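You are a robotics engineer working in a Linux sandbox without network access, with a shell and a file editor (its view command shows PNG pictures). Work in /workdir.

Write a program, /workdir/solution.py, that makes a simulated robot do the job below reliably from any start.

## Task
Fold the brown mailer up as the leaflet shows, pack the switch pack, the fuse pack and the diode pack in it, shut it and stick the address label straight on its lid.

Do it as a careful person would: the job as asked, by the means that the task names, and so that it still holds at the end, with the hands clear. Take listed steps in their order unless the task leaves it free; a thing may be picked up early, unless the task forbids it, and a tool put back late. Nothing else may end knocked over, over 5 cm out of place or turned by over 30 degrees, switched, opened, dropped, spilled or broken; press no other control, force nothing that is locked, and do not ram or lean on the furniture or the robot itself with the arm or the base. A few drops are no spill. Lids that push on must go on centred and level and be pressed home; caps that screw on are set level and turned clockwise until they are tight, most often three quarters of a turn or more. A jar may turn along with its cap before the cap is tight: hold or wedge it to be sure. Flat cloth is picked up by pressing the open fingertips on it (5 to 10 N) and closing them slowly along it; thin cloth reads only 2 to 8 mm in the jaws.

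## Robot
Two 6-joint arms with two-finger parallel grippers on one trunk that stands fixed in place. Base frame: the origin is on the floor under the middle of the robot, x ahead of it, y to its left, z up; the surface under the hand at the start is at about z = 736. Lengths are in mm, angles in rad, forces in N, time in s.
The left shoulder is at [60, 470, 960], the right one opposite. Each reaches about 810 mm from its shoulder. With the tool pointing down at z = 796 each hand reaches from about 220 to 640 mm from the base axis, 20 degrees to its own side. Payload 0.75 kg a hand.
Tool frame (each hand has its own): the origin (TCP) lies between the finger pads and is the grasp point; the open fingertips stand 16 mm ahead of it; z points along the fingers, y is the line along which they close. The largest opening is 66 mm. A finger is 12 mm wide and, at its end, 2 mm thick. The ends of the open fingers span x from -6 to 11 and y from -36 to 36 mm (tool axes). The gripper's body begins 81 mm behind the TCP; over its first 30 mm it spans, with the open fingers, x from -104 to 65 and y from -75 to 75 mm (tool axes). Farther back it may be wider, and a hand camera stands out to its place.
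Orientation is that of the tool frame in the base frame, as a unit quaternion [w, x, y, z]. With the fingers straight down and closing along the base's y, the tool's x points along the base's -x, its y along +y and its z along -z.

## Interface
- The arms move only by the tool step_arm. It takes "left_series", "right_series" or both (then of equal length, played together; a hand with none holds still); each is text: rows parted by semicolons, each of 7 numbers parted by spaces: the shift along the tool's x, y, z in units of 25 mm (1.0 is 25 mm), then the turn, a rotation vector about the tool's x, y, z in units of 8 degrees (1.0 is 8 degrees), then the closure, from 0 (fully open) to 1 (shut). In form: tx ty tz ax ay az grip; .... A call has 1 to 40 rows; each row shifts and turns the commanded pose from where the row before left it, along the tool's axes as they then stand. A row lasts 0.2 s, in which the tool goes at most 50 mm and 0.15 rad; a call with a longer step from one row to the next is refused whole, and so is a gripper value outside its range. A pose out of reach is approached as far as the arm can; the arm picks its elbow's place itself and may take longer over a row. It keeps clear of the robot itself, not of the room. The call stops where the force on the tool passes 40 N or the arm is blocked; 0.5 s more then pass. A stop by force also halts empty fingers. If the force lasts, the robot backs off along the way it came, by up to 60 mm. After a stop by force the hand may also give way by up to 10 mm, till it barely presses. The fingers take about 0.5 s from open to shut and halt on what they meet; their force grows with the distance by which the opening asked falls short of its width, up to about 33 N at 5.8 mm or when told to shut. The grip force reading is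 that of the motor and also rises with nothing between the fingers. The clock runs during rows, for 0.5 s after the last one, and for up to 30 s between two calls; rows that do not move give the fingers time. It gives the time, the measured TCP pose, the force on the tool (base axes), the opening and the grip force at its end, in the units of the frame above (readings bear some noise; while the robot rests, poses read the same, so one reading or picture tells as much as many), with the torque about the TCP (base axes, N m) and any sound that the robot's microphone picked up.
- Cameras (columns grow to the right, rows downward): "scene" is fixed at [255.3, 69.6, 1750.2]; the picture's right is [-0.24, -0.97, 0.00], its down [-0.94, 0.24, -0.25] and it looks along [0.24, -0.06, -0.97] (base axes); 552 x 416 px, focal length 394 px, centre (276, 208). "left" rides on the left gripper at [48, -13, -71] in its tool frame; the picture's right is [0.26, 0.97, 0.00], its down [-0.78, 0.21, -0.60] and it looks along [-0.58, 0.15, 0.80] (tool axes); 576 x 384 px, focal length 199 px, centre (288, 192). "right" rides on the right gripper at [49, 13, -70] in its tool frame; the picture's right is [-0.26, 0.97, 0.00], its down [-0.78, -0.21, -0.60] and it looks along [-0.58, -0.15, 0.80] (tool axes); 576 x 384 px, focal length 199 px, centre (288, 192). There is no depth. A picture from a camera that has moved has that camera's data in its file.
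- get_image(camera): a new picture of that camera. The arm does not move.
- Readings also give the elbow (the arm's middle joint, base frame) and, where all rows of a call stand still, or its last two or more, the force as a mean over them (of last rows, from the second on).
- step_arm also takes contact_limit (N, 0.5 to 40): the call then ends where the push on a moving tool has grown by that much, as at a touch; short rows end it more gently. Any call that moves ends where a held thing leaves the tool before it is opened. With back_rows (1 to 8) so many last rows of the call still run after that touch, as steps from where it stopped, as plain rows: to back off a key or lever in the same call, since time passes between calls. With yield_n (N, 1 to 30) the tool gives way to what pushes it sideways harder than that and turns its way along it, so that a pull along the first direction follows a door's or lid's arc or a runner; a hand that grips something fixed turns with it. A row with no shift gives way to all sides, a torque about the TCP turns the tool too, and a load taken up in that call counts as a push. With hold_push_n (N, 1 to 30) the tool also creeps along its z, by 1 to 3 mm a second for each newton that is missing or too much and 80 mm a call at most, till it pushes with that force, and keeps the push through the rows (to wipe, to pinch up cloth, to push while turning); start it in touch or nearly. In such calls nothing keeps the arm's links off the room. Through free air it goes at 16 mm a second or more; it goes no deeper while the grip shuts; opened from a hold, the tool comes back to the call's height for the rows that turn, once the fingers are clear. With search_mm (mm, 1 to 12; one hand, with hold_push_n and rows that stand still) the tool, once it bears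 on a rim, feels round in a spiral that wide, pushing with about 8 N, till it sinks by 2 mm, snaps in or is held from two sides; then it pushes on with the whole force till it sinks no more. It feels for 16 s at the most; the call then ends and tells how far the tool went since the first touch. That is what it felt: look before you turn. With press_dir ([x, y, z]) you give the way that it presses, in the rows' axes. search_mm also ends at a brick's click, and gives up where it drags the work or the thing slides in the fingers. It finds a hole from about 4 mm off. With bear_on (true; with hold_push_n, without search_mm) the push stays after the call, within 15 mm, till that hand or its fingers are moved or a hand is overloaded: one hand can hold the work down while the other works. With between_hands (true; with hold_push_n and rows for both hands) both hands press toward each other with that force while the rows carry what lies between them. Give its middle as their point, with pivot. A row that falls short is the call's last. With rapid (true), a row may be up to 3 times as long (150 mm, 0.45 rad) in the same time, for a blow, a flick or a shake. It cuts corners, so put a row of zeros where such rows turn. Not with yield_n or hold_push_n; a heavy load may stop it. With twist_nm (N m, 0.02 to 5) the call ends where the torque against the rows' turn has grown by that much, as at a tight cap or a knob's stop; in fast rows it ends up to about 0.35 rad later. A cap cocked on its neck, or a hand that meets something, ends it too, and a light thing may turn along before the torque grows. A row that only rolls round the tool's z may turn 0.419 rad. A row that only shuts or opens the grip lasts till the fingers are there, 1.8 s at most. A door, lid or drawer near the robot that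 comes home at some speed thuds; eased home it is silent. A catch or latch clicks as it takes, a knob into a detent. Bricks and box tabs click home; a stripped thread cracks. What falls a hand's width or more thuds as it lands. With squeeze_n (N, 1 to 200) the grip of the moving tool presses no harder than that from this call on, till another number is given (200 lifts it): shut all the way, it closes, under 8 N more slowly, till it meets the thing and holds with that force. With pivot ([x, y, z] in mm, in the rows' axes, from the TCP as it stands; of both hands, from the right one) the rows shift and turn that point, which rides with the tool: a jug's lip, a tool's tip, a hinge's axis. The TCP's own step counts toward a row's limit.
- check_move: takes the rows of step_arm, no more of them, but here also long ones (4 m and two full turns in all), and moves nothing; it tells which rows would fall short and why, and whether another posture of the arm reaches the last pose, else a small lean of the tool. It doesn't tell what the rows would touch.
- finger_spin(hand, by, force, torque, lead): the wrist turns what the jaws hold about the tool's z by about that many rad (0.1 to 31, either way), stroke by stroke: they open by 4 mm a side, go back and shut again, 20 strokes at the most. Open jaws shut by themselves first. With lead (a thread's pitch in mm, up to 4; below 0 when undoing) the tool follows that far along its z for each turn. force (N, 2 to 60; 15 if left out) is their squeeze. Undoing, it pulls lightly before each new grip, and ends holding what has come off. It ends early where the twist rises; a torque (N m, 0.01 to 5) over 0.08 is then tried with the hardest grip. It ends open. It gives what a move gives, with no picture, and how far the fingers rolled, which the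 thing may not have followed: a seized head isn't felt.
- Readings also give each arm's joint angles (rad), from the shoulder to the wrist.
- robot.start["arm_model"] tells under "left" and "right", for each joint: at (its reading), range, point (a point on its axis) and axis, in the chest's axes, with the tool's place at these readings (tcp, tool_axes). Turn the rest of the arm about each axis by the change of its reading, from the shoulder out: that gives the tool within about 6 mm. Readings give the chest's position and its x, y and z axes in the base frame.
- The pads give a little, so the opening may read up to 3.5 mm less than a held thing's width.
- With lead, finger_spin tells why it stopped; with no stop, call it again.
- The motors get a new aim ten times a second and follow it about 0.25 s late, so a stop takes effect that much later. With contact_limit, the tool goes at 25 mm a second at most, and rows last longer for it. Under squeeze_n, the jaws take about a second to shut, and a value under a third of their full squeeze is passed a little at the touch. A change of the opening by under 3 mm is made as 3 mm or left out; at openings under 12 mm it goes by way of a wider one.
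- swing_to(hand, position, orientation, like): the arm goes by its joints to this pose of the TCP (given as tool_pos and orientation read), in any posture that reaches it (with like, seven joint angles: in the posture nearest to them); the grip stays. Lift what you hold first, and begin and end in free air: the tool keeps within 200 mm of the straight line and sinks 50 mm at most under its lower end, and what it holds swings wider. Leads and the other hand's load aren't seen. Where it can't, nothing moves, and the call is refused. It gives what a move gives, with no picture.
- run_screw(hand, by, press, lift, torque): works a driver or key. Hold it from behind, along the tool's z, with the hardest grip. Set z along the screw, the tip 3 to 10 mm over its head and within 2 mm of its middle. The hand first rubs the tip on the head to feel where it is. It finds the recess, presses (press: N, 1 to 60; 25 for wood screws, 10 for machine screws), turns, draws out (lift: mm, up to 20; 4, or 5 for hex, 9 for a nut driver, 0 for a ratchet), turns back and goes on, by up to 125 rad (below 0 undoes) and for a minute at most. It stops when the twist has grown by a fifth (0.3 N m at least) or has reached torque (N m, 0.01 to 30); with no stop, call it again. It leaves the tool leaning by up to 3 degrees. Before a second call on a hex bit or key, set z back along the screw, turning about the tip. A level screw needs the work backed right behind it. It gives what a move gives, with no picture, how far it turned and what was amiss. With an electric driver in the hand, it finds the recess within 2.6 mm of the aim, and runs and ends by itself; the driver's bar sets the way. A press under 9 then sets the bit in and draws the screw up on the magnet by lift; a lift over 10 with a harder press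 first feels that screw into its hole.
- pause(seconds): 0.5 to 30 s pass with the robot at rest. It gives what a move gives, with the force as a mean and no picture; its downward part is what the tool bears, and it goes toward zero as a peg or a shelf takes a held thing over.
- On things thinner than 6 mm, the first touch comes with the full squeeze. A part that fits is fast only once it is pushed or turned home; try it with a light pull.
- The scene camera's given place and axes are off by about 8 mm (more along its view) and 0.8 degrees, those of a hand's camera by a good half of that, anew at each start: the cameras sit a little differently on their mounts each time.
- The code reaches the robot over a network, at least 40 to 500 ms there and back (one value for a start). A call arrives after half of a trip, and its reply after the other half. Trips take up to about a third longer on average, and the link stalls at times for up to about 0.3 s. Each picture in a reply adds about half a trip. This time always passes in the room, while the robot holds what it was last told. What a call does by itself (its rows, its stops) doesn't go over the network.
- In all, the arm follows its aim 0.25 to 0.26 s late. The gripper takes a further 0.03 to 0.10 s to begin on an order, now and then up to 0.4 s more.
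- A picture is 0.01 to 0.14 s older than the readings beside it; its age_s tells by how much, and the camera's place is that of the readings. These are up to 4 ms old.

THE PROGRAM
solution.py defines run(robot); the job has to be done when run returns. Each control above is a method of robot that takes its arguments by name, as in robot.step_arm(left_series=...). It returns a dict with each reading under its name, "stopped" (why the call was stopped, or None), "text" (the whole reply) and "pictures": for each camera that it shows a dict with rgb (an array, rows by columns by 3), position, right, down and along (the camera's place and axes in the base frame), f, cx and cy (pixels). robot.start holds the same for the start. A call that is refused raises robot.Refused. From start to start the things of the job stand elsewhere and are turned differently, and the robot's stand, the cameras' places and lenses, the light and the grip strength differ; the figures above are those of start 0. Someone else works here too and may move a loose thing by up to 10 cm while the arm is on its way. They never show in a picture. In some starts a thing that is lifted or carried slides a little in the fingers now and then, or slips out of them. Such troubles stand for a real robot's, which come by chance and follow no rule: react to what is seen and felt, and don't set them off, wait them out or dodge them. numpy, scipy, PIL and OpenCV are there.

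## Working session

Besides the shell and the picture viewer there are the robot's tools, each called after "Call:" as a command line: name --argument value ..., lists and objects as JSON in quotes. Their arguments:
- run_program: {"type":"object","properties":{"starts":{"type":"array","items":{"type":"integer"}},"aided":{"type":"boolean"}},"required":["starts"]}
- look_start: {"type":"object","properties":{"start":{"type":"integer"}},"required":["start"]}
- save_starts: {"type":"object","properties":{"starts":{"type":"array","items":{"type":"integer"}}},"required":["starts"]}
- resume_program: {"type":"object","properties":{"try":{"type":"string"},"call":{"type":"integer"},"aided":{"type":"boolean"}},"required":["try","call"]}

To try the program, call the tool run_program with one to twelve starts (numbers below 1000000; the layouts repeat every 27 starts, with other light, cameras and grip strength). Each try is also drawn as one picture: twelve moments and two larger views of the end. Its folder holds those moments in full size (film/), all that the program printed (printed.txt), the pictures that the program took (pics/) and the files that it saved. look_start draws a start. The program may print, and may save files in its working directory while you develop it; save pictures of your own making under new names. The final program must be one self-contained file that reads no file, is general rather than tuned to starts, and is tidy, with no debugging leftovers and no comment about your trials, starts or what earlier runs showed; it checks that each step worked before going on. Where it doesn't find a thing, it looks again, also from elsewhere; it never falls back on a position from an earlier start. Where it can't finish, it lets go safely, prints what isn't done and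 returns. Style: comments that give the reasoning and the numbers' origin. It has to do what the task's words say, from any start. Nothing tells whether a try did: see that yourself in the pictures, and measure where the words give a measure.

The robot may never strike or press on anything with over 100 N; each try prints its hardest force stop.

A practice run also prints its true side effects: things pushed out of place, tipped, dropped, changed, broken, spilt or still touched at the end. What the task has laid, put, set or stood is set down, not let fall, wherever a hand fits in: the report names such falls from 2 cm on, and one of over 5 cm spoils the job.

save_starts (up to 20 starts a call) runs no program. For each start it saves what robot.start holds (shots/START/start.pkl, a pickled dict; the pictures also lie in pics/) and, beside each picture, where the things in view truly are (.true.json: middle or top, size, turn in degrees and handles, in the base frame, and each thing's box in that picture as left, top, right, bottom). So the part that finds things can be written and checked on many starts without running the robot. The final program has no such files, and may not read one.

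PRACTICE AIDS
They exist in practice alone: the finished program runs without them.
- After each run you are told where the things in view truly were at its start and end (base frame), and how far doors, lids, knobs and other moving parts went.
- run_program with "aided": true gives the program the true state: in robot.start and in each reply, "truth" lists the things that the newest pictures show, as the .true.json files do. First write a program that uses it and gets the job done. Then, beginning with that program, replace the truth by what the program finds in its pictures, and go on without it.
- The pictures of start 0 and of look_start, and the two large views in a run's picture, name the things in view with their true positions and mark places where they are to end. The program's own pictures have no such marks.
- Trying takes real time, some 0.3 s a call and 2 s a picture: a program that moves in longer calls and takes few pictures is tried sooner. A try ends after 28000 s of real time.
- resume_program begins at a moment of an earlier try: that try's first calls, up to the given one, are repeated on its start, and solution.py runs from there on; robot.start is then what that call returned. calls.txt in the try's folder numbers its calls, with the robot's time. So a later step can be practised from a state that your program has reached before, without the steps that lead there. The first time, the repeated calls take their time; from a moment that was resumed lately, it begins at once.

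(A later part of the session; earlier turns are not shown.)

Call:
resume_program --try "169_start231" --call 661 --aided true

```text
start 231: the program crashed; ended at 1364 s after 69 calls; force stops 0; side effects: none; picture: runs/176_start231/film.png
truly, at the start (base frame, mm): brown mailer middle [352.0, -69.0, 742.0], turned -137.0 degrees; switch pack middle [224.0, 292.0, 748.0], turned -41.0 degrees; brown mailer inside top [355.0, -72.0, 743.0], turned -137.0 degrees; fuse pack middle [368.0, 356.0, 748.0], turned -66.0 degrees; diode pack middle [291.0, 167.0, 748.0], turned -125.0 degrees; address label middle [453.0, 163.0, 816.0], turned -67.0 degrees; brown mailer front wall middle [295.0, -9.0, 742.0], turned to 0.0 degrees (shut 90.0, open 0.0); brown mailer right front ear middle [221.0, -80.0, 742.0], turned to -0.0 degrees (shut 90.0, open 0.0); brown mailer right outer wall middle [268.0, -148.0, 742.0], turned to -0.0 degrees (shut 90.0, open 0.0); brown mailer left front ear middle [371.0, 60.0, 742.0], turned to -0.0 degrees (shut 90.0, open 0.0); brown mailer right wall top middle [243.0, -172.0, 742.0], turned to -0.0 degrees (shut 90.0, open 0.0); brown mailer back wall middle [409.0, -130.0, 742.0], turned to -0.0 degrees (shut 90.0, open 0.0); brown mailer left outer wall middle [436.0, 9.0, 742.0], turned to -0.0 degrees (shut 90.0, open 0.0); brown mailer right back ear middle [333.0, -199.0, 742.0], turned to 0.0 degrees (shut 90.0, open 0.0); brown mailer right inner wall middle [218.0, -196.0, 742.0], turned to -0.0 degrees (shut 90.0, open 0.0); label feeder middle [508.0, 187.0, 778.0], turned -67.0 degrees
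truly, at the end (base frame, mm): brown mailer middle [479.0, -96.0, 742.0], turned -121.0 degrees; address label middle [471.0, -114.0, 805.0], turned -123.0 degrees; brown mailer lid middle [480.0, -96.0, 803.0], turned to 91.5 degrees (shut 90.0, open 0.0); brown mailer left wall top middle [521.0, -27.0, 805.0], turned to 90.2 degrees (shut 90.0, open 0.0); brown mailer left lid wing middle [517.0, -35.0, 780.0], turned to 91.0 degrees (shut 90.0, open 0.0); brown mailer right wall top middle [438.0, -165.0, 805.0], turned to 82.6 degrees (shut 90.0, open 0.0); brown mailer back wall middle [523.0, -122.0, 774.0], turned to 91.2 degrees (shut 90.0, open 0.0); brown mailer left inner wall middle [519.0, -30.0, 774.0], turned to 89.2 degrees (shut 90.0, open 0.0); brown mailer tuck flap middle [437.0, -71.0, 772.0], turned to 88.1 degrees (shut 90.0, open 0.0); brown mailer front wall middle [435.0, -69.0, 773.0], turned to 89.2 degrees (shut 90.0, open 0.0); brown mailer left outer wall middle [522.0, -24.0, 774.0], turned to 89.6 degrees (shut 90.0, open 0.0); brown mailer right lid wing middle [444.0, -159.0, 780.0], turned to 90.1 degrees (shut 90.0, open 0.0); brown mailer right inner wall middle [440.0, -162.0, 775.0], turned to 96.7 degrees (shut 90.0, open 0.0); brown mailer right outer wall middle [436.0, -168.0, 774.0], turned to 89.6 degrees (shut 90.0, open 0.0); leaflet middle [725.0, 22.0, 873.0], turned -86.0 degrees; label feeder middle [508.0, 187.0, 778.0], turned -67.0 degrees
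truly, parts that move: brown mailer front wall turns from 90 (shut) to 0 (open) degrees: 0 at the start, 0 to 89.3 on the way, 89.2 at the end; brown mailer right front ear turns from 90 (shut) to 0 (open) degrees: -0 at the start, -0 to 89.5 on the way, 89.5 at the end; brown mailer right outer wall turns from 90 (shut) to 0 (open) degrees: -0 at the start, -0 to 89.6 on the way, 89.6 at the end; brown mailer left front ear turns from 90 (shut) to 0 (open) degrees: -0 at the start, -0 to -0 on the way, -0 at the end; brown mailer right wall top turns from 90 (shut) to 0 (open) degrees: -0 at the start, -0 to 82.6 on the way, 82.6 at the end; brown mailer back wall turns from 90 (shut) to 0 (open) degrees: -0 at the start, -0 to 91.2 on the way, 91.2 at the end; brown mailer left outer wall turns from 90 (shut) to 0 (open) degrees: -0 at the start, -0 to 89.6 on the way, 89.6 at the end; brown mailer right back ear turns from 90 (shut) to 0 (open) degrees: 0 at the start, 0 to 89.5 on the way, 89.5 at the end
test
```

```bash
cd /workdir && cat runs/176_start231/log.txt | cut -c1-220
```

```text
5 1271s look 0 fit114 (380.6,-195.0)/-134.3 F90 B90 lid90 tuck90 RBe90 RFe90 Ro90 Rt90 Ri90 Rw90 LBe90 LFe90 Lo90 Lt90 Li90 Lw90 | RBe+90 RFe+90 LBe+90 LFe+90
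5 1271s SAVED 
5 1271s best_for (480.0,-100.0)/-120.0
9 1284s look 2 fit658 (381.2,-195.2)/-134.5 F90 B90 lid90 tuck90 RBe90 RFe90 Ro90 Rt90 Ri90 Rw90 LBe90 LFe90 Lo90 Lt90 Li90 Lw90 | RFe+90 LBe+90 LFe+90
19 1294s look 2 fit295 (380.9,-151.8)/-132.5 F90 B90 lid90 tuck90 RBe90 RFe90 Ro90 Rt90 Ri90 Rw90 LBe90 LFe90 Lo90 Lt90 Li90 Lw90 | RFe+90 LBe+90 LFe+90
23 1297s look 2 fit290 (388.6,-112.6)/-128.6 F90 B90 lid90 tuck90 RBe90 RFe90 Ro90 Rt90 Ri90 Rw90 LBe90 LFe90 Lo90 Lt90 Li90 Lw90 | RFe+90 LBe+90 LFe+90
27 1299s look 2 fit316 (422.6,-98.0)/-120.7 F90 B90 lid90 tuck90 RBe90 RFe90 Ro90 Rt90 Ri90 Rw90 LBe90 LFe90 Lo90 Lt90 Li90 Lw90 | RFe+90 LBe+90 LFe+90
31 1302s look 2 fit355 (461.3,-98.1)/-120.6 F90 B90 lid90 tuck90 RBe90 RFe90 Ro90 Rt90 Ri90 Rw90 LBe90 LFe90 Lo90 Lt90 Li90 Lw90 | RFe+90 LBe+90 LFe+90
35 1304s look 2 fit274 (481.1,-98.1)/-121.0 F90 B90 lid90 tuck90 RBe90 RFe90 Ro90 Rt90 Ri90 Rw90 LBe90 LFe90 Lo90 Lt90 Li90 Lw90 | RFe+90 LBe+90 LFe+90
36 1307s drag (480.0,-100.0)/-120.0
39 1307s look 2 fit655 (480.4,-97.9)/-121.7 F90 B90 lid90 tuck90 RBe90 RFe90 Ro90 Rt90 Ri90 Rw90 LBe90 LFe90 Lo90 Lt90 Li90 Lw90 | RFe+90 LBe+90 LFe+90
52 1333s look 1 fit132 (481.4,-94.4)/-121.4 F90 B90 lid90 tuck90 RBe90 RFe90 Ro90 Rt90 Ri90 Rw90 LBe90 LFe90 Lo90 Lt90 Li90 Lw90 | LBe+90 LFe+90
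69 1364s DELIVER 5 label ERR9[RFe+90 LBe+90 LFe+90] D pick49r ERR52[LBe+90 LFe+90] False [19,0,65]/-1/3
69 1364s wstr:3073 < <lambda>:3173 < g:3080 < lay_label:2814 < lay:3161 < work:2971 < main:3196 < run:3118 AttributeError("'Key' object has no attribute 'stroke'")
```

```bash
cd /workdir && sed -i "s/' '.join(map(wstr,p))))/' '.join(map(wstr,p[:2]))))/" dev/aid.py && grep -n apply_label dev/aid.py && python3 - <<'E'
p='dev/x_graft.py'; s=open(p).read()
s=s.replace("    b.work();","""    Handler.arrange.__defaults__=((),0,30); print(cast_task(b.room,b.rig.arms,b.errand(b.shape,'label'),b.mailer.pose)[0],file=SPY.f)
    trace(Packer,'gauge_label',lambda b,r,w:str([round(float(joint_margin(w.arm.solve(k.tool))),2) for k in b.keys(w)]))
    b.work();""")
open(p,'w').write(s)
E
python3 build.py dev/aid.py dev/x_graft.py
```

```text
81:trace(Packer,'apply_label',lambda b,r,*p:INFO.append(' '.join(map(wstr,p[:2]))))
```

Call:
resume_program --try "169_start231" --call 661 --aided true

```text
start 231: the program crashed; ended at 1432 s after 100 calls; force stops 0; side effects: none; picture: runs/177_start231/film.png
truly, at the start (base frame, mm): brown mailer middle [352.0, -69.0, 742.0], turned -137.0 degrees; switch pack middle [224.0, 292.0, 748.0], turned -41.0 degrees; brown mailer inside top [355.0, -72.0, 743.0], turned -137.0 degrees; fuse pack middle [368.0, 356.0, 748.0], turned -66.0 degrees; diode pack middle [291.0, 167.0, 748.0], turned -125.0 degrees; address label middle [453.0, 163.0, 816.0], turned -67.0 degrees; brown mailer front wall middle [295.0, -9.0, 742.0], turned to 0.0 degrees (shut 90.0, open 0.0); brown mailer right front ear middle [221.0, -80.0, 742.0], turned to -0.0 degrees (shut 90.0, open 0.0); brown mailer right outer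 wall middle [268.0, -148.0, 742.0], turned to -0.0 degrees (shut 90.0, open 0.0); brown mailer left front ear middle [371.0, 60.0, 742.0], turned to -0.0 degrees (shut 90.0, open 0.0); brown mailer right wall top middle [243.0, -172.0, 742.0], turned to -0.0 degrees (shut 90.0, open 0.0); brown mailer back wall middle [409.0, -130.0, 742.0], turned to -0.0 degrees (shut 90.0, open 0.0); brown mailer left outer wall middle [436.0, 9.0, 742.0], turned to -0.0 degrees (shut 90.0, open 0.0); brown mailer right back ear middle [333.0, -199.0, 742.0], turned to 0.0 degrees (shut 90.0, open 0.0); brown mailer right inner wall middle [218.0, -196.0, 742.0], turned to -0.0 degrees (shut 90.0, open 0.0); label feeder middle [508.0, 187.0, 778.0], turned -67.0 degrees
truly, at the end (base frame, mm): address label middle [520.0, -48.0, 805.0], turned -121.0 degrees; thumb screw middle [416.0, -625.0, 799.0], turned -86.0 degrees; case cover middle [427.0, -584.0, 800.0], turned -86.0 degrees; thumb screw middle [406.0, -484.0, 799.0], turned -86.0 degrees; torch body middle [427.0, -584.0, 777.0], turned -86.0 degrees; grip clip middle [472.0, -545.0, 784.0], turned -86.0 degrees; scrap tray middle [302.0, -790.0, 753.0], turned -86.0 degrees; dead battery middle [502.0, -782.0, 755.0], turned -80.0 degrees; label feeder middle [508.0, 187.0, 778.0], turned -67.0 degrees
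truly, parts that move: brown mailer front wall turns from 90 (shut) to 0 (open) degrees: 0 at the start, 0 to 89.3 on the way, 89.2 at the end; brown mailer right front ear turns from 90 (shut) to 0 (open) degrees: -0 at the start, -0 to 89.5 on the way, 89.5 at the end; brown mailer right outer wall turns from 90 (shut) to 0 (open) degrees: -0 at the start, -0 to 89.6 on the way, 89.6 at the end; brown mailer left front ear turns from 90 (shut) to 0 (open) degrees: -0 at the start, -0 to 89.4 on the way, 89.4 at the end; brown mailer right wall top turns from 90 (shut) to 0 (open) degrees: -0 at the start, -0 to 94.8 on the way, 94.8 at the end; brown mailer back wall turns from 90 (shut) to 0 (open) degrees: -0 at the start, -0 to 91.2 on the way, 91.2 at the end; brown mailer left outer wall turns from 90 (shut) to 0 (open) degrees: -0 at the start, -0 to 89.6 on the way, 89.6 at the end; brown mailer right back ear turns from 90 (shut) to 0 (open) degrees: 0 at the start, 0 to 89.5 on the way, 89.5 at the end
The mailer is packed, shut and labelled.
The label is 0 degrees off straight.
test
```

```bash
cd /workdir && cat runs/177_start231/log.txt | grep -v " look " | sed 's/ERR[0-9]*\[[^]]*\]//g' | cut -c1-220; cat runs/169_start225/printed.txt; grep -l "does not get to\|cannot follow" runs/16[349]_*/printed.txt | xargs tail -n 8
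```

```text
inf
5 1271s SAVED 
5 1271s best_for (480.0,-100.0)/-120.0
30 1301s drag (480.0,-100.0)/-120.0
33 1301s best_for (520.0,-40.0)/-120.0
54 1330s drag (520.0,-40.0)/-120.0
69 1351s gauge_label [0.46, 0.42, 0.39, 0.38, 0.37, 0.36, 0.37, 0.4, 0.54]
86 1387s DELIVER 5 label  D D pick65r  R@[44,-12,66] az-61 el11 r269 f0 L@[-4,16,66] az-120 el43 r225 f0 seen[17, 5]/-0 [17,2,65]/1/2
86 1387s SAVED 
89 1394s engage R@[17,5,66] az-30 el68 r135 f0
89 1394s SAVED 
99 1431s DELIVER 86 dab @89
100 1432s DONE [16,1,65]/1/3
While trying to roll the right side in: there is no free place on the table where the arms can do this.
While trying to roll the right side in: there is no free place on the table where the arms can do this.
While trying to roll the right side in: there is no free place on the table where the arms can do this.
While trying to roll the right side in: there is no free place on the table where the arms can do this.
The mailer is packed, shut and labelled.
The label is 0 degrees off straight.
==> runs/163_start204/printed.txt <==
While trying to lay the label on: the label is not on the lid.
While trying to lay the label on: the right arm cannot follow a line.
The mailer is packed, shut and labelled.
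The label is 1 degrees off straight.

==> runs/163_start209/printed.txt <==
While trying to lay the label on: the mailer does not get to where it can be worked on.
The mailer is packed, shut and labelled.
The label is 0 degrees off straight.

==> runs/169_start231/printed.txt <==
While trying to lay the label on: the mailer has changed its shape.
While trying to lay the label on: there is no free place on the table where the arms can do this.
While trying to lay the label on: there is no free place on the table where the arms can do this.
While trying to lay the label on: there is no free place on the table where the arms can do this.
While trying to lay the label on: there is no free place on the table where the arms can do this.
Giving up: 6 tries to lay the label on have failed.
While finishing: there is no clear way for the arms.
Not done: lay the label on, press the label down.
```

```bash
cd /workdir && python3 build.py && cat >> /tmp/a231.py <<'E'
st.ways.axes[w],g1=g0,st.ways.axes[w].copy(); retreat=b.keys(worker)[-1]; st.ways.axes[w]=g1; arm.q=arm.joints()
print('rows',len(b.path(worker,[*b.keys(worker)[:-1],retreat]).rows))
E
python3 /tmp/a231.py | tail -3; python3 - <<'E'
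L=[l.split() for l in open('/workdir/runs/169_start225/calls.txt')]
t=[float(l[1]) for l in L]
print([(k+2,round(t[k+1]),round(t[k+1]-t[k])) for k in range(len(t)-1) if t[k+1]-t[k]>18],len(t))
E
```

```text
[ 0.3   1.29  0.82  0.76  2.01 -0.76] 0.082 [ 417.12 -231.46  822.36]
[ 0.24  1.38  0.49  0.82  2.21 -0.61] -0.113 [ 459.75 -251.    859.71]
rows 39
[(65, 167, 33), (370, 720, 36), (440, 894, 33), (449, 942, 33), (458, 993, 35), (620, 1359, 18)] 856
```

View /workdir/runs/169_start225/film.png

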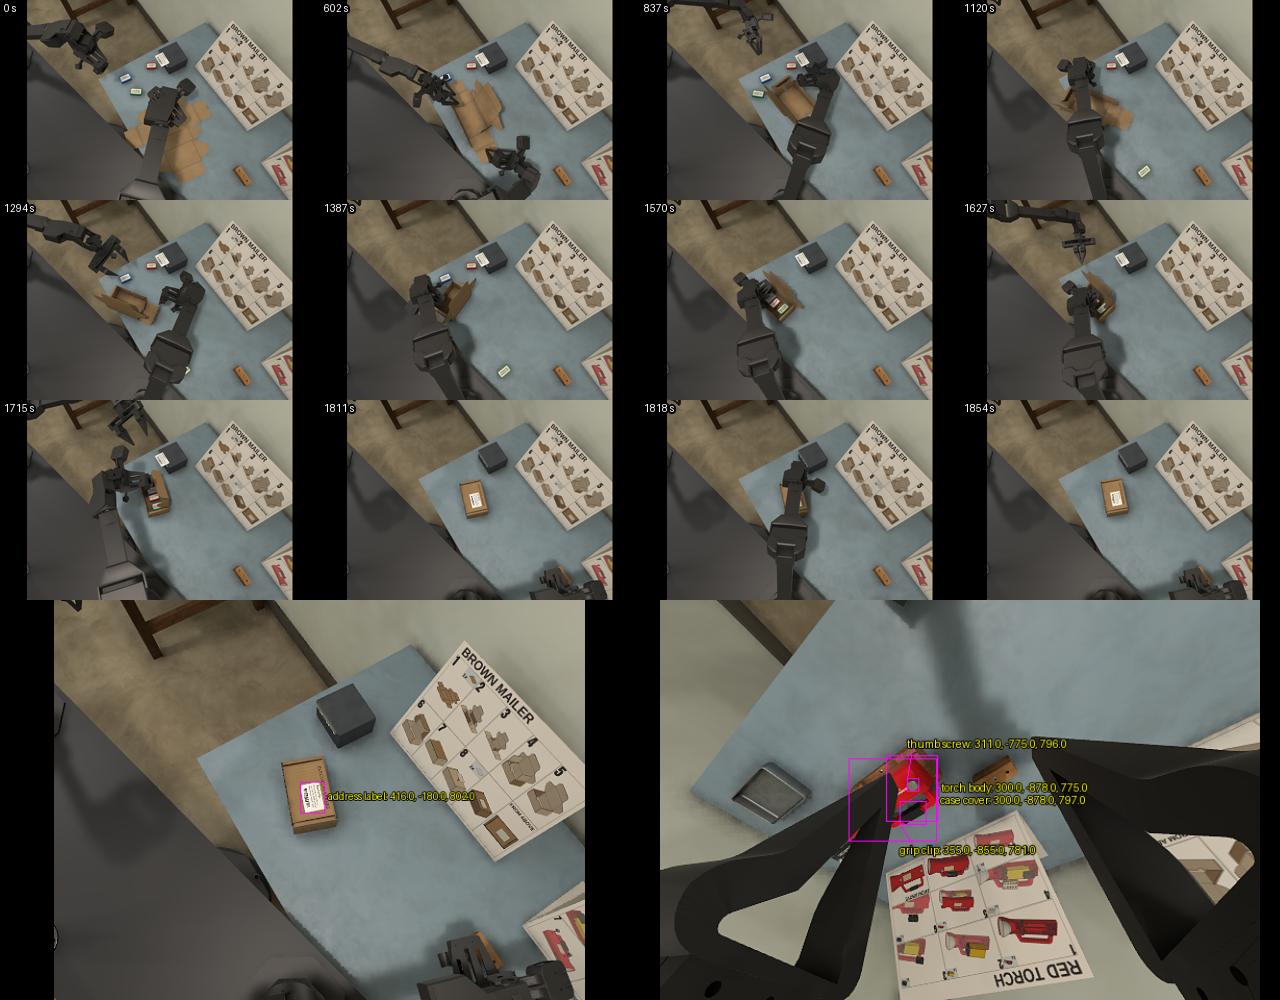

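```bash
cd /workdir && sed -i 's/^TRIES = 6/TRIES = 9/' src/90_job.py && cat > solution.py <<'E'
def run(robot):
    for g in (1,0.7,0.35,0):
        r=robot.step_arm(left_series=';'.join([f'0 0 0 0 0 0 {g}']*4))
        T=r.get('truth') or robot.get_image(camera='left').get('truth') or []
        print(r['left_gripper_width'],r['left_tool_pos'],r.get('heard'),[(t['name'][-6:],t['centre'],t.get('tilt'),t.get('now')) for t in T if t['name'] in ('brown mailer','brown mailer lid')])
    raise SystemExit
E
```

```text
(no output)
```

Call:
resume_program --try "169_start231" --call 709 --aided true

```text
start 231: the program ran to its end; ended at 1381 s after 4 calls; force stops 0; side effects: wp label is still touched; wp box lid is still touched; picture: runs/178_start231/film.png
truly, at the start (base frame, mm): brown mailer middle [352.0, -69.0, 742.0], turned -137.0 degrees; switch pack middle [224.0, 292.0, 748.0], turned -41.0 degrees; brown mailer inside top [355.0, -72.0, 743.0], turned -137.0 degrees; fuse pack middle [368.0, 356.0, 748.0], turned -66.0 degrees; diode pack middle [291.0, 167.0, 748.0], turned -125.0 degrees; address label middle [453.0, 163.0, 816.0], turned -67.0 degrees; brown mailer front wall middle [295.0, -9.0, 742.0], turned to 0.0 degrees (shut 90.0, open 0.0); brown mailer right front ear middle [221.0, -80.0, 742.0], turned to -0.0 degrees (shut 90.0, open 0.0); brown mailer right outer wall middle [268.0, -148.0, 742.0], turned to -0.0 degrees (shut 90.0, open 0.0); brown mailer left front ear middle [371.0, 60.0, 742.0], turned to -0.0 degrees (shut 90.0, open 0.0); brown mailer right wall top middle [243.0, -172.0, 742.0], turned to -0.0 degrees (shut 90.0, open 0.0); brown mailer back wall middle [409.0, -130.0, 742.0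], turned to -0.0 degrees (shut 90.0, open 0.0); brown mailer left outer wall middle [436.0, 9.0, 742.0], turned to -0.0 degrees (shut 90.0, open 0.0); brown mailer right back ear middle [333.0, -199.0, 742.0], turned to 0.0 degrees (shut 90.0, open 0.0); brown mailer right inner wall middle [218.0, -196.0, 742.0], turned to -0.0 degrees (shut 90.0, open 0.0); label feeder middle [508.0, 187.0, 778.0], turned -67.0 degrees
truly, at the end (base frame, mm): brown mailer inside top [358.0, -145.0, 752.0], turned -133.0 degrees; address label middle [288.0, -623.0, 997.0], turned -34.0 degrees; brown mailer lid middle [351.0, -148.0, 819.0], turned to 82.0 degrees (shut 90.0, open 0.0); brown mailer tuck flap middle [317.0, -112.0, 797.0], turned to 96.7 degrees (shut 90.0, open 0.0); brown mailer right wall top middle [296.0, -205.0, 805.0], turned to 82.6 degrees (shut 90.0, open 0.0); brown mailer front wall middle [315.0, -109.0, 781.0], turned to 89.2 degrees (shut 90.0, open 0.0); brown mailer left wall top middle [406.0, -89.0, 821.0], turned to 90.2 degrees (shut 90.0, open 0.0); brown mailer left lid wing middle [400.0, -93.0, 803.0], turned to 91.0 degrees (shut 90.0, open 0.0); brown mailer left outer wall middle [410.0, -84.0, 790.0], turned to 89.6 degrees (shut 90.0, open 0.0); thumb screw middle [416.0, -625.0, 799.0], turned -86.0 degrees; case cover middle [427.0, -584.0, 800.0], turned -86.0 degrees; thumb screw middle [406.0, -484.0, 799.0], turned -86.0 degrees; torch body middle [427.0, -584.0, 777.0], turned -86.0 degrees; grip clip middle [472.0, -545.0, 784.0], turned -86.0 degrees; scrap tray middle [302.0, -790.0, 753.0], turned -86.0 degrees; dead battery middle [502.0, -782.0, 755.0], turned -80.0 degrees
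truly, parts that move: brown mailer front wall turns from 90 (shut) to 0 (open) degrees: 0 at the start, 0 to 89.2 on the way, 89.2 at the end; brown mailer right front ear turns from 90 (shut) to 0 (open) degrees: -0 at the start, -0 to -0 on the way, -0 at the end; brown mailer right outer wall turns from 90 (shut) to 0 (open) degrees: -0 at the start, -0 to -0 on the way, -0 at the end; brown mailer left front ear turns from 90 (shut) to 0 (open) degrees: -0 at the start, -0 to -0 on the way, -0 at the end; brown mailer right wall top turns from 90 (shut) to 0 (open) degrees: -0 at the start, -0 to 82.6 on the way, 82.6 at the end; brown mailer back wall turns from 90 (shut) to 0 (open) degrees: -0 at the start, -0 to -0 on the way, -0 at the end; brown mailer left outer wall turns from 90 (shut) to 0 (open) degrees: -0 at the start, -0 to 89.6 on the way, 89.6 at the end; brown mailer right back ear turns from 90 (shut) to 0 (open) degrees: 0 at the start, 0 to 0 on the way, 0 at the end
0.0 [349.3, -154.9, 849.8] None [('er lid', [357.0, -169.0, 840.0], None, 77.5)]
20.1 [350.5, -154.8, 851.1] None [('er lid', [355.0, -162.0, 834.0], None, 77.9)]
43.1 [350.8, -154.8, 851.8] None [('er lid', [353.0, -155.0, 826.0], None, 78.7)]
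66.0 [351.0, -154.9, 852.7] None [('er lid', [351.0, -148.0, 819.0], None, 82.0)]
```

```bash
cd /workdir && python3 build.py final
```

```text
(no output)
```

```bash
cd /workdir && cat > dev/x_draw2.py <<'E'
def main(robot):
    b=begin(robot,Job); name='fuse pack'
    b.mailer=Mailer(lying(400,-150,b.rig.table_z,0),TRAY.angles); del b.things['switch pack']; b.want(name)
    old=b.things[name]; b.fetch(name); log('fetched',ps(b.things[name]),INFO)
    b.things[name]=old; b.want(name)
    b.draw_out(name,*b.new_place(name,pressing(NOWHERE, [PACK_HEIGHT * Z], push=-9 * Z), taking(name, any_grips()), 50, 0)); log('drawn',ps(b.things[name]),b.draws)
E
./go.sh x_draw2 170_start232/state_51; python3 build.py final; awk 'length>120' solution.py | wc -l; python3 -m pyflakes solution.py 2>&1 | head -3; diff /tmp/final_163.py solution.py; cp solution.py /tmp/final_179.py; cp solution.py v/final_179.py; cp -r src /tmp/src_179
```

```text
60 154s fetched (267.2,29.4)/56.5 ['pick57l', 'f[228,45]>[267,29]']
68 172s drawn (265.8,67.7)/60.0 Counter({'fuse pack': 1})
0
python3.13: No module named pyflakes
1787a1788
>         self.draws = Counter()  # how often a fingertip has been set on each pack to slide it within reach
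2060,2061c2061,2062
<     def arrange(self, task, later=(), together=0):
<         """Slide the mailer, if need be, to where the task and later ones can be done."""
---
>     def arrange(self, task, later=(), together=0, bearable=7):
>         """Unless the task has a bearable cost here, slide the mailer to where it and later ones can be done."""
2068,2069c2069,2070
<             if goal is None and cost < 7 and all(cast_task(room, arms, other, here)[0] < 7
<                                                  for other in itertools.islice(soon, together)):
---
>             if goal is None and cost < bearable and all(cast_task(room, arms, other, here)[0] < bearable
>                                                         for other in itertools.islice(soon, together)):
2430,2432c2431,2433
< def any_grips():
<     """Across the pack, leaning far along it or a little to its side."""
<     ways = grips([(0, 0, -10)], range(0, 360, 90), (55, 65, 75, 85), range(0, 360, 90))
---
> def any_grips(along=(0,)):
>     """Across the pack, at these distances from its middle, leaning far along it or a little to its side."""
>     ways = grips([(x, 0, -10) for x in along], range(0, 360, 90), (55, 65, 75, 85), range(0, 360, 90))
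2600c2601
<         suitable, anyhow = taking(name, task.strokes[0].ways), taking(name, any_grips())
---
>         suitable, anyhow = taking(name, task.strokes[0].ways), taking(name, any_grips((-14, 0, 14)))
2605,2606c2606,2609
<         for move, *how in ((self.carry_over, anyhow, suitable, 60, 360),
<                            (self.draw_out, pressing(NOWHERE, [PACK_HEIGHT * Z], push=-9 * Z), anyhow, 50, 0)):
---
>         fingering = pressing(NOWHERE, [PACK_HEIGHT * Z], push=-9 * Z)
>         # A pack that has not followed the fingertip is tried in other ways.
>         fingering.ways.cost[:] += self.draws[name] * self.random.uniform(0, 1, len(fingering.ways.cost))
>         for move, *how in ((self.carry_over, anyhow, suitable, 60, 360), (self.draw_out, fingering, anyhow, 50, 0)):
2728c2731,2732
<         arm = start.arm
---
>         arm, self.draws[name] = start.arm, self.draws[name] + 1
>         arm.foot = arm.usual_foot  # a correction made at the mailer does not hold this far from it
2801c2805,2806
<         worker, presser = self.arrange(stick_label(self.shape, arm.load.grip, only(arm)))
---
>         # With one hand the shut box can only be slid by the middle of its lid, which is a last resort.
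>         worker, presser = self.arrange(stick_label(self.shape, arm.load.grip, only(arm)), bearable=20)
2806a2812
>         retreat = self.keys(worker)[-1]  # this one is known to be within reach, however the label turns out to lie
2808c2814
<             self.apply_label(worker, presser)
---
>             self.apply_label(worker, presser, retreat)
2831a2838,2840
>             # Near the end of its reach the arm cannot make up for the label's droop as well.
>             if min(joint_margin(worker.arm.solve(key.tool)) for key in self.keys(worker)[:-1]) < -0.03:
>                 worker.stroke.ways.axes[worker.way] = grip.axes[0]
2834c2843
<     def apply_label(self, worker, presser):
---
>     def apply_label(self, worker, presser, retreat):
2835a2845,2846
>         keys = [*self.keys(worker)[:-1], retreat]
>         self.path(worker, keys)  # any setback had better come before the glue touches
2837d2847
<         keys = self.keys(worker)
2863c2873
< TRIES = 6
---
> TRIES = 9
```

Call:
run_program --starts '[249,250,251,252,253,254,255,256,257,258,259,260]'

```text
start 249: the program ran to its end; ended at 1634 s after 830 calls; force stops 0; side effects: none; picture: runs/179_start249/film.png
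truly, at the start (base frame, mm): brown mailer middle [338.0, -195.0, 736.0], turned -117.0 degrees; switch pack middle [288.0, 94.0, 742.0], turned 85.0 degrees; brown mailer inside top [341.0, -197.0, 737.0], turned -117.0 degrees; fuse pack middle [426.0, 105.0, 742.0], turned 38.0 degrees; diode pack middle [302.0, 19.0, 742.0], turned -14.0 degrees; address label middle [504.0, 43.0, 810.0], turned -66.0 degrees; brown mailer left inner wall middle [422.0, -32.0, 736.0], turned to -0.0 degrees (shut 90.0, open 0.0); brown mailer left front ear middle [313.0, -66.0, 736.0], turned to -0.0 degrees (shut 90.0, open 0.0); brown mailer left wall top middle [407.0, -62.0, 736.0], turned to -0.0 degrees (shut 90.0, open 0.0); label feeder middle [559.0, 68.0, 772.0], turned -66.0 degrees; brown mailer left outer wall middle [391.0, -93.0, 736.0], turned to -0.0 degrees (shut 90.0, open 0.0); brown mailer back wall middle [412.0, -233.0, 736.0], turned to -0.0 degrees (shut 90.0, open 0.0); brown mailer right outer wall middle [285.0, -297.0, 736.0], turned to -0.0 degrees (shut 90.0, open 0.0); brown mailer right back ear middle [363.0, -324.0, 736.0], turned to 0.0 degrees (shut 90.0, open 0.0); brown mailer front wall middle [264.0, -157.0, 736.0], turned to 0.0 degrees (shut 90.0, open 0.0); brown mailer right wall top middle [269.0, -328.0, 736.0], turned to -0.0 degrees (shut 90.0, open 0.0)
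truly, at the end (base frame, mm): address label middle [304.0, -230.0, 798.0], turned -129.0 degrees; thumb screw middle [425.0, -698.0, 793.0], turned -93.0 degrees; case cover middle [435.0, -800.0, 794.0], turned -93.0 degrees; thumb screw middle [419.0, -839.0, 793.0], turned -93.0 degrees; grip clip middle [484.0, -766.0, 778.0], turned -93.0 degrees; torch body middle [435.0, -800.0, 771.0], turned -93.0 degrees; brown mailer right wall top middle [264.0, -279.0, 799.0], turned to 83.8 degrees (shut 90.0, open 0.0); brown mailer right outer wall middle [262.0, -282.0, 768.0], turned to 89.6 degrees (shut 90.0, open 0.0); brown mailer right lid wing middle [271.0, -274.0, 773.0], turned to 89.8 degrees (shut 90.0, open 0.0); brown mailer right inner wall middle [267.0, -276.0, 769.0], turned to 95.5 degrees (shut 90.0, open 0.0); brown mailer right front ear middle [242.0, -260.0, 766.0], turned to 89.4 degrees (shut 90.0, open 0.0)
truly, parts that move: brown mailer left inner wall turns from 90 (shut) to 0 (open) degrees: -0 at the start, -0 to 91.7 on the way, 84.5 at the end; brown mailer left front ear turns from 90 (shut) to 0 (open) degrees: -0 at the start, -1.9 to 149.1 on the way, 89.4 at the end; brown mailer left wall top turns from 90 (shut) to 0 (open) degrees: -0 at the start, -0.1 to 146.5 on the way, 94.8 at the end; brown mailer left outer wall turns from 90 (shut) to 0 (open) degrees: -0 at the start, -0 to 90.4 on the way, 89.6 at the end; brown mailer back wall turns from 90 (shut) to 0 (open) degrees: -0 at the start, -0 to 138.4 on the way, 91.2 at the end; brown mailer right outer wall turns from 90 (shut) to 0 (open) degrees: -0 at the start, -0 to 90.4 on the way, 89.6 at the end; brown mailer right back ear turns from 90 (shut) to 0 (open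) degrees: 0 at the start, -5.4 to 139.8 on the way, 89.4 at the end; brown mailer front wall turns from 90 (shut) to 0 (open) degrees: 0 at the start, 0 to 135.9 on the way, 89.2 at the end
The mailer is packed, shut and labelled.
The label is 2 degrees off straight.

start 250: the program ran to its end; ended at 1434 s after 709 calls; force stops 1, the hardest at 40 N; side effects: none; picture: runs/179_start250/film.png
truly, at the start (base frame, mm): brown mailer middle [351.0, -141.0, 741.0], turned -96.0 degrees; switch pack middle [277.0, 38.0, 748.0], turned -58.0 degrees; brown mailer inside top [355.0, -141.0, 743.0], turned -96.0 degrees; fuse pack middle [323.0, 205.0, 748.0], turned -1.0 degrees; diode pack middle [436.0, 105.0, 748.0], turned -26.0 degrees; address label middle [576.0, 47.0, 815.0], turned -91.0 degrees; brown mailer left inner wall middle [371.0, 42.0, 741.0], turned to -0.0 degrees (shut 90.0, open 0.0); brown mailer left wall top middle [367.0, 8.0, 741.0], turned to -0.0 degrees (shut 90.0, open 0.0); brown mailer left outer wall middle [363.0, -27.0, 741.0], turned to -0.0 degrees (shut 90.0, open 0.0); brown mailer front wall middle [269.0, -132.0, 741.0], turned to 0.0 degrees (shut 90.0, open 0.0); brown mailer left back ear middle [443.0, -48.0, 741.0], turned to 0.0 degrees (shut 90.0, open 0.0); brown mailer left front ear middle [281.0, -30.0, 741.0], turned to -0.0 degrees (shut 90.0, open 0.0); brown mailer right front ear middle [260.0, -234.0, 741.0], turned to -0.0 degrees (shut 90.0, open 0.0); brown mailer right outer wall middle [339.0, -255.0, 741.0], turned to -0.0 degrees (shut 90.0, open 0.0); brown mailer back wall middle [434.0, -150.0, 741.0], turned to -0.0 degrees (shut 90.0, open 0.0); brown mailer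 right wall top middle [336.0, -290.0, 741.0], turned to -0.0 degrees (shut 90.0, open 0.0)
truly, at the end (base frame, mm): address label middle [395.0, -119.0, 804.0], turned -142.0 degrees; thumb screw middle [418.0, -625.0, 798.0], turned -95.0 degrees; thumb screw middle [406.0, -766.0, 798.0], turned -95.0 degrees; case cover middle [423.0, -728.0, 799.0], turned -95.0 degrees; torch body middle [423.0, -728.0, 776.0], turned -95.0 degrees; grip clip middle [474.0, -696.0, 783.0], turned -95.0 degrees; scrap tray middle [268.0, -911.0, 752.0], turned -95.0 degrees; dead battery middle [467.0, -934.0, 755.0], turned -89.0 degrees
truly, parts that move: brown mailer left inner wall turns from 90 (shut) to 0 (open) degrees: -0 at the start, -0 to 94.9 on the way, 87 at the end; brown mailer left wall top turns from 90 (shut) to 0 (open) degrees: -0 at the start, -0 to 146.4 on the way, 92.3 at the end; brown mailer left outer wall turns from 90 (shut) to 0 (open) degrees: -0 at the start, -0 to 90.4 on the way, 89.6 at the end; brown mailer front wall turns from 90 (shut) to 0 (open) degrees: 0 at the start, 0 to 135.4 on the way, 89.2 at the end; brown mailer left back ear turns from 90 (shut) to 0 (open) degrees: 0 at the start, -1.1 to 144.7 on the way, 89.5 at the end; brown mailer left front ear turns from 90 (shut) to 0 (open) degrees: -0 at the start, -1.4 to 144.9 on the way, 89.4 at the end; brown mailer right front ear turns from 90 (shut) to 0 (open) degrees: -0 at the start, -1.4 to 126.1 on the way, 89.5 at the end; brown mailer right outer wall turns from 90 (shut) to 0 (open) degrees: -0 at the start, -4.7 to 90.3 on the way, 89.6 at the end
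While trying to fold the right back ear: a move was cut short (stopped in row 13 (left hand): the force on the tool passed ).
The mailer is packed, shut and labelled.
The label is 0 degrees off straight.

start 251: the program ran to its end; ended at 1475 s after 702 calls; force stops 0; side effects: none; picture: runs/179_start251/film.png
truly, at the start (base frame, mm): brown mailer middle [460.0, -242.0, 744.0], turned 3.0 degrees; switch pack middle [305.0, 65.0, 751.0], turned 39.0 degrees; brown mailer inside top [460.0, -238.0, 746.0], turned 3.0 degrees; fuse pack middle [399.0, 77.0, 751.0], turned 27.0 degrees; diode pack middle [413.0, 158.0, 751.0], turned 112.0 degrees; address label middle [541.0, 6.0, 818.0], turned -60.0 degrees; brown mailer left outer wall middle [346.0, -249.0, 744.0], turned to -0.0 degrees (shut 90.0, open 0.0); brown mailer left back ear middle [353.0, -167.0, 744.0], turned to 0.0 degrees (shut 90.0, open 0.0); brown mailer left wall top middle [311.0, -251.0, 744.0], turned to -0.0 degrees (shut 90.0, open 0.0); brown mailer left inner wall middle [277.0, -253.0, 744.0], turned to -0.0 degrees (shut 90.0, open 0.0); brown mailer left front ear middle [363.0, -330.0, 744.0], turned to -0.0 degrees (shut 90.0, open 0.0); brown mailer back wall middle [456.0, -159.0, 744.0], turned to -0.0 degrees (shut 90.0, open 0.0); brown mailer left lid wing middle [356.0, -84.0, 744.0], turned to 0.0 degrees (shut 90.0, open 0.0); brown mailer front wall middle [465.0, -325.0, 744.0], turned to 0.0 degrees (shut 90.0, open 0.0); brown mailer lid middle [451.0, -78.0, 744.0], turned to -0.0 degrees (shut 90.0, open 0.0); brown mailer right back ear middle [558.0, -155.0, 744.0], turned to 0.0 degrees (shut 90.0, open 0.0)
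truly, at the end (base frame, mm): address label middle [316.0, -75.0, 807.0], turned -125.0 degrees; thumb screw middle [493.0, -678.0, 801.0], turned -89.0 degrees; case cover middle [510.0, -779.0, 802.0], turned -89.0 degrees; thumb screw middle [496.0, -820.0, 801.0], turned -89.0 degrees; torch body middle [510.0, -779.0, 780.0], turned -89.0 degrees; grip clip middle [556.0, -742.0, 786.0], turned -89.0 degrees
truly, parts that move: brown mailer left outer wall turns from 90 (shut) to 0 (open) degrees: -0 at the start, -0 to 90.4 on the way, 89.6 at the end; brown mailer left back ear turns from 90 (shut) to 0 (open) degrees: 0 at the start, -1 to 143.1 on the way, 89.4 at the end; brown mailer left wall top turns from 90 (shut) to 0 (open) degrees: -0 at the start, -0.1 to 144.5 on the way, 94.8 at the end; brown mailer left inner wall turns from 90 (shut) to 0 (open) degrees: -0 at the start, -0 to 94.5 on the way, 84.6 at the end; brown mailer left front ear turns from 90 (shut) to 0 (open) degrees: -0 at the start, -1.3 to 146.9 on the way, 89.4 at the end; brown mailer back wall turns from 90 (shut) to 0 (open) degrees: -0 at the start, -0 to 140 on the way, 91.1 at the end; brown mailer left lid wing turns from 90 (shut) to 0 (open) degrees: 0 at the start, -3.5 to 157.8 on the way, 89.1 at the end; brown mailer front wall turns from 90 (shut) to 0 (open) degrees: 0 at the start, 0 to 135.2 on the way, 89.3 at the end
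While trying to fold the back wall: the mailer has changed its shape.
While trying to lay the label on: the mailer has moved.
The mailer is packed, shut and labelled.
The label is 1 degrees off straight.

start 252: the program ran to its end; ended at 2182 s after 981 calls; force stops 0; side effects: none; picture: runs/179_start252/film.png
truly, at the start (base frame, mm): brown mailer middle [379.0, -299.0, 747.0], turned 157.0 degrees; switch pack middle [401.0, 29.0, 754.0], turned 160.0 degrees; brown mailer inside top [377.0, -303.0, 749.0], turned 157.0 degrees; fuse pack middle [546.0, -18.0, 754.0], turned -43.0 degrees; diode pack middle [387.0, -66.0, 754.0], turned 131.0 degrees; address label middle [585.0, -59.0, 821.0], turned -107.0 degrees; brown mailer back wall middle [346.0, -375.0, 747.0], turned to -0.0 degrees (shut 90.0, open 0.0); brown mailer left outer wall middle [484.0, -345.0, 747.0], turned to -0.0 degrees (shut 90.0, open 0.0); brown mailer front wall middle [412.0, -223.0, 747.0], turned to 0.0 degrees (shut 90.0, open 0.0); brown mailer left back ear middle [440.0, -415.0, 747.0], turned to 0.0 degrees (shut 90.0, open 0.0); brown mailer left front ear middle [505.0, -265.0, 747.0], turned to -0.0 degrees (shut 90.0, open 0.0); brown mailer left wall top middle [516.0, -359.0, 747.0], turned to -0.0 degrees (shut 90.0, open 0.0); brown mailer right outer wall middle [273.0, -253.0, 747.0], turned to -0.0 degrees (shut 90.0, open 0.0); brown mailer right back ear middle [252.0, -333.0, 747.0], turned to 0.0 degrees (shut 90.0, open 0.0); brown mailer lid middle [313.0, -450.0, 747.0], turned to -0.0 degrees (shut 90.0, open 0.0); brown mailer right front ear middle [317.0, -183.0, 747.0], turned to -0.0 degrees (shut 90.0, open 0.0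)
truly, at the end (base frame, mm): address label middle [420.0, -162.0, 810.0], turned -123.0 degrees; thumb screw middle [311.0, -775.0, 804.0], turned -104.0 degrees; case cover middle [300.0, -878.0, 805.0], turned -104.0 degrees; grip clip middle [355.0, -855.0, 789.0], turned -104.0 degrees; torch body middle [300.0, -878.0, 783.0], turned -104.0 degrees
truly, parts that move: brown mailer back wall turns from 90 (shut) to 0 (open) degrees: -0 at the start, -0 to 139.5 on the way, 91.2 at the end; brown mailer left outer wall turns from 90 (shut) to 0 (open) degrees: -0 at the start, -0 to 90.4 on the way, 89.6 at the end; brown mailer front wall turns from 90 (shut) to 0 (open) degrees: 0 at the start, -0.1 to 135.9 on the way, 89.2 at the end; brown mailer left back ear turns from 90 (shut) to 0 (open) degrees: 0 at the start, -1 to 141.9 on the way, 89.4 at the end; brown mailer left front ear turns from 90 (shut) to 0 (open) degrees: -0 at the start, -1.9 to 129.1 on the way, 89.4 at the end; brown mailer left wall top turns from 90 (shut) to 0 (open) degrees: -0 at the start, -0.1 to 141.8 on the way, 87.1 at the end; brown mailer right outer wall turns from 90 (shut) to 0 (open) degrees: -0 at the start, -0 to 90.3 on the way, 89.6 at the end; brown mailer right back ear turns from 90 (shut) to 0 (open) degrees: 0 at the start, -6.8 to 142.1 on the way, 89.5 at the end
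While trying to centre the packs: there is no free place on the table where the arms can do this.
While trying to centre the packs: there is no free place on the table where the arms can do this.
While trying to press the lid home: it has not worked.
While trying to press the lid home: it has not worked.
While trying to press the lid home: it has not worked.
While trying to press the lid home: it has not worked.
While trying to press the lid home: it has not worked.
The mailer is packed, shut and labelled.
The label is 0 degrees off straight.

start 253: the program ran to its end; ended at 1478 s after 704 calls; force stops 0; side effects: none; picture: runs/179_start253/film.png
truly, at the start (base frame, mm): brown mailer middle [407.0, -102.0, 732.0], turned -119.0 degrees; switch pack middle [289.0, 186.0, 739.0], turned -123.0 degrees; brown mailer inside top [411.0, -104.0, 734.0], turned -119.0 degrees; fuse pack middle [489.0, 170.0, 739.0], turned -89.0 degrees; diode pack middle [486.0, 262.0, 739.0], turned 163.0 degrees; address label middle [555.0, 207.0, 806.0], turned -117.0 degrees; brown mailer right front ear middle [287.0, -153.0, 732.0], turned to -0.0 degrees (shut 90.0, open 0.0); brown mailer front wall middle [334.0, -63.0, 732.0], turned to 0.0 degrees (shut 90.0, open 0.0); brown mailer right outer wall middle [352.0, -203.0, 732.0], turned to -0.0 degrees (shut 90.0, open 0.0); brown mailer right wall top middle [336.0, -234.0, 732.0], turned to -0.0 degrees (shut 90.0, open 0.0); brown mailer right inner wall middle [319.0, -263.0, 732.0], turned to -0.0 degrees (shut 90.0, open 0.0); brown mailer right back ear middle [430.0, -231.0, 732.0], turned to 0.0 degrees (shut 90.0, open 0.0); brown mailer back wall middle [480.0, -142.0, 732.0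], turned to -0.0 degrees (shut 90.0, open 0.0); brown mailer left front ear middle [384.0, 27.0, 732.0], turned to -0.0 degrees (shut 90.0, open 0.0); label feeder middle [608.0, 180.0, 768.0], turned -117.0 degrees; brown mailer left outer wall middle [462.0, -1.0, 732.0], turned to -0.0 degrees (shut 90.0, open 0.0)
truly, at the end (base frame, mm): address label middle [419.0, -191.0, 795.0], turned -122.0 degrees; thumb screw middle [426.0, -570.0, 789.0], turned -95.0 degrees; thumb screw middle [414.0, -712.0, 789.0], turned -95.0 degrees; case cover middle [432.0, -673.0, 790.0], turned -95.0 degrees; torch body middle [432.0, -673.0, 768.0], turned -95.0 degrees; grip clip middle [482.0, -641.0, 774.0], turned -95.0 degrees; scrap tray middle [276.0, -856.0, 743.0], turned -95.0 degrees; dead battery middle [475.0, -880.0, 746.0], turned -89.0 degrees
truly, parts that move: brown mailer right front ear turns from 90 (shut) to 0 (open) degrees: -0 at the start, -1.8 to 133.5 on the way, 89.4 at the end; brown mailer front wall turns from 90 (shut) to 0 (open) degrees: 0 at the start, -0.2 to 135.9 on the way, 89.2 at the end; brown mailer right outer wall turns from 90 (shut) to 0 (open) degrees: -0 at the start, -0 to 90.4 on the way, 89.6 at the end; brown mailer right wall top turns from 90 (shut) to 0 (open) degrees: -0 at the start, -0.1 to 142.3 on the way, 83.8 at the end; brown mailer right inner wall turns from 90 (shut) to 0 (open) degrees: -0 at the start, -0 to 99.5 on the way, 95.5 at the end; brown mailer right back ear turns from 90 (shut) to 0 (open) degrees: 0 at the start, -0.9 to 146.7 on the way, 89.5 at the end; brown mailer back wall turns from 90 (shut) to 0 (open) degrees: -0 at the start, -0 to 139.1 on the way, 91.1 at the end; brown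 mailer left front ear turns from 90 (shut) to 0 (open) degrees: -0 at the start, -1.8 to 139.5 on the way, 89.4 at the end
The mailer is packed, shut and labelled.
The label is 0 degrees off straight.

start 254: the program ran to its end; ended at 1291 s after 656 calls; force stops 0; side effects: none; picture: runs/179_start254/film.png
truly, at the start (base frame, mm): brown mailer middle [380.0, -49.0, 747.0], turned 160.0 degrees; switch pack middle [290.0, 185.0, 754.0], turned -105.0 degrees; brown mailer inside top [379.0, -53.0, 749.0], turned 160.0 degrees; fuse pack middle [281.0, 330.0, 754.0], turned 118.0 degrees; diode pack middle [354.0, 261.0, 754.0], turned 87.0 degrees; address label middle [459.0, 206.0, 821.0], turned -93.0 degrees; brown mailer right outer wall middle [272.0, -10.0, 747.0], turned to -0.0 degrees (shut 90.0, open 0.0); brown mailer right wall top middle [239.0, 2.0, 747.0], turned to -0.0 degrees (shut 90.0, open 0.0); brown mailer right back ear middle [256.0, -91.0, 747.0], turned to 0.0 degrees (shut 90.0, open 0.0); brown mailer right inner wall middle [207.0, 13.0, 747.0], turned to -0.0 degrees (shut 90.0, open 0.0); brown mailer right front ear middle [311.0, 62.0, 747.0], turned to -0.0 degrees (shut 90.0, open 0.0); label feeder middle [518.0, 203.0, 783.0], turned -93.0 degrees; brown mailer back wall middle [352.0, -127.0, 747.0], turned to -0.0 degrees (shut 90.0, open 0.0); brown mailer front wall middle [408.0, 29.0, 747.0], turned to 0.0 degrees (shut 90.0, open 0.0); brown mailer right lid wing middle [235.0, -171.0, 747.0], turned to 0.0 degrees (shut 90.0, open 0.0); brown mailer lid middle [324.0, -204.0, 747.0], turned to -0.0 degrees (shut 90.0, open 0.0)
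truly, at the end (base frame, mm): address label middle [406.0, -132.0, 810.0], turned -130.0 degrees; thumb screw middle [514.0, -608.0, 804.0], turned -82.0 degrees; case cover middle [523.0, -566.0, 805.0], turned -82.0 degrees; thumb screw middle [494.0, -467.0, 804.0], turned -82.0 degrees; scrap tray middle [412.0, -779.0, 758.0], turned -82.0 degrees; torch body middle [523.0, -566.0, 783.0], turned -82.0 degrees; grip clip middle [565.0, -524.0, 789.0], turned -82.0 degrees; label feeder middle [518.0, 203.0, 783.0], turned -93.0 degrees; dead battery middle [611.0, -758.0, 761.0], turned -76.0 degrees
truly, parts that move: brown mailer right outer wall turns from 90 (shut) to 0 (open) degrees: -0 at the start, -0 to 90.4 on the way, 89.6 at the end; brown mailer right wall top turns from 90 (shut) to 0 (open) degrees: -0 at the start, -0 to 141.8 on the way, 84.8 at the end; brown mailer right back ear turns from 90 (shut) to 0 (open) degrees: 0 at the start, -1 to 144 on the way, 89.5 at the end; brown mailer right inner wall turns from 90 (shut) to 0 (open) degrees: -0 at the start, -0 to 97.8 on the way, 94.5 at the end; brown mailer right front ear turns from 90 (shut) to 0 (open) degrees: -0 at the start, -2.2 to 128 on the way, 89.4 at the end; brown mailer back wall turns from 90 (shut) to 0 (open) degrees: -0 at the start, -0 to 139.3 on the way, 91.2 at the end; brown mailer front wall turns from 90 (shut) to 0 (open) degrees: 0 at the start, 0 to 136.3 on the way, 89.2 at the end; brown mailer right lid wing turns from 90 (shut) to 0 (open) degrees: 0 at the start, -0.1 to 160.8 on the way, 90.6 at the end
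The mailer is packed, shut and labelled.
The label is 2 degrees off straight.

start 255: the program ran to its end; ended at 1458 s after 753 calls; force stops 0; side effects: none; picture: runs/179_start255/film.png
truly, at the start (base frame, mm): brown mailer middle [444.0, -133.0, 739.0], turned 172.0 degrees; switch pack middle [321.0, 161.0, 746.0], turned 151.0 degrees; brown mailer inside top [444.0, -137.0, 741.0], turned 172.0 degrees; fuse pack middle [311.0, 44.0, 746.0], turned -101.0 degrees; diode pack middle [385.0, 41.0, 746.0], turned -94.0 degrees; address label middle [517.0, 79.0, 813.0], turned -92.0 degrees; brown mailer right outer wall middle [330.0, -116.0, 739.0], turned to -0.0 degrees (shut 90.0, open 0.0); brown mailer back wall middle [432.0, -215.0, 739.0], turned to -0.0 degrees (shut 90.0, open 0.0); brown mailer right back ear middle [331.0, -199.0, 739.0], turned to 0.0 degrees (shut 90.0, open 0.0); brown mailer right wall top middle [296.0, -111.0, 739.0], turned to -0.0 degrees (shut 90.0, open 0.0); brown mailer front wall middle [456.0, -51.0, 739.0], turned to 0.0 degrees (shut 90.0, open 0.0); brown mailer right front ear middle [355.0, -37.0, 739.0], turned to -0.0 degrees (shut 90.0, open 0.0); brown mailer right inner wall middle [262.0, -106.0, 739.0], turned to -0.0 degrees (shut 90.0, open 0.0); brown mailer lid middle [420.0, -296.0, 739.0], turned to -0.0 degrees (shut 90.0, open 0.0); brown mailer right lid wing middle [326.0, -282.0, 739.0], turned to 0.0 degrees (shut 90.0, open 0.0); brown mailer left back ear middle [534.0, -229.0, 739.0], turned to 0.0 degrees (shut 90.0, open 0.0)
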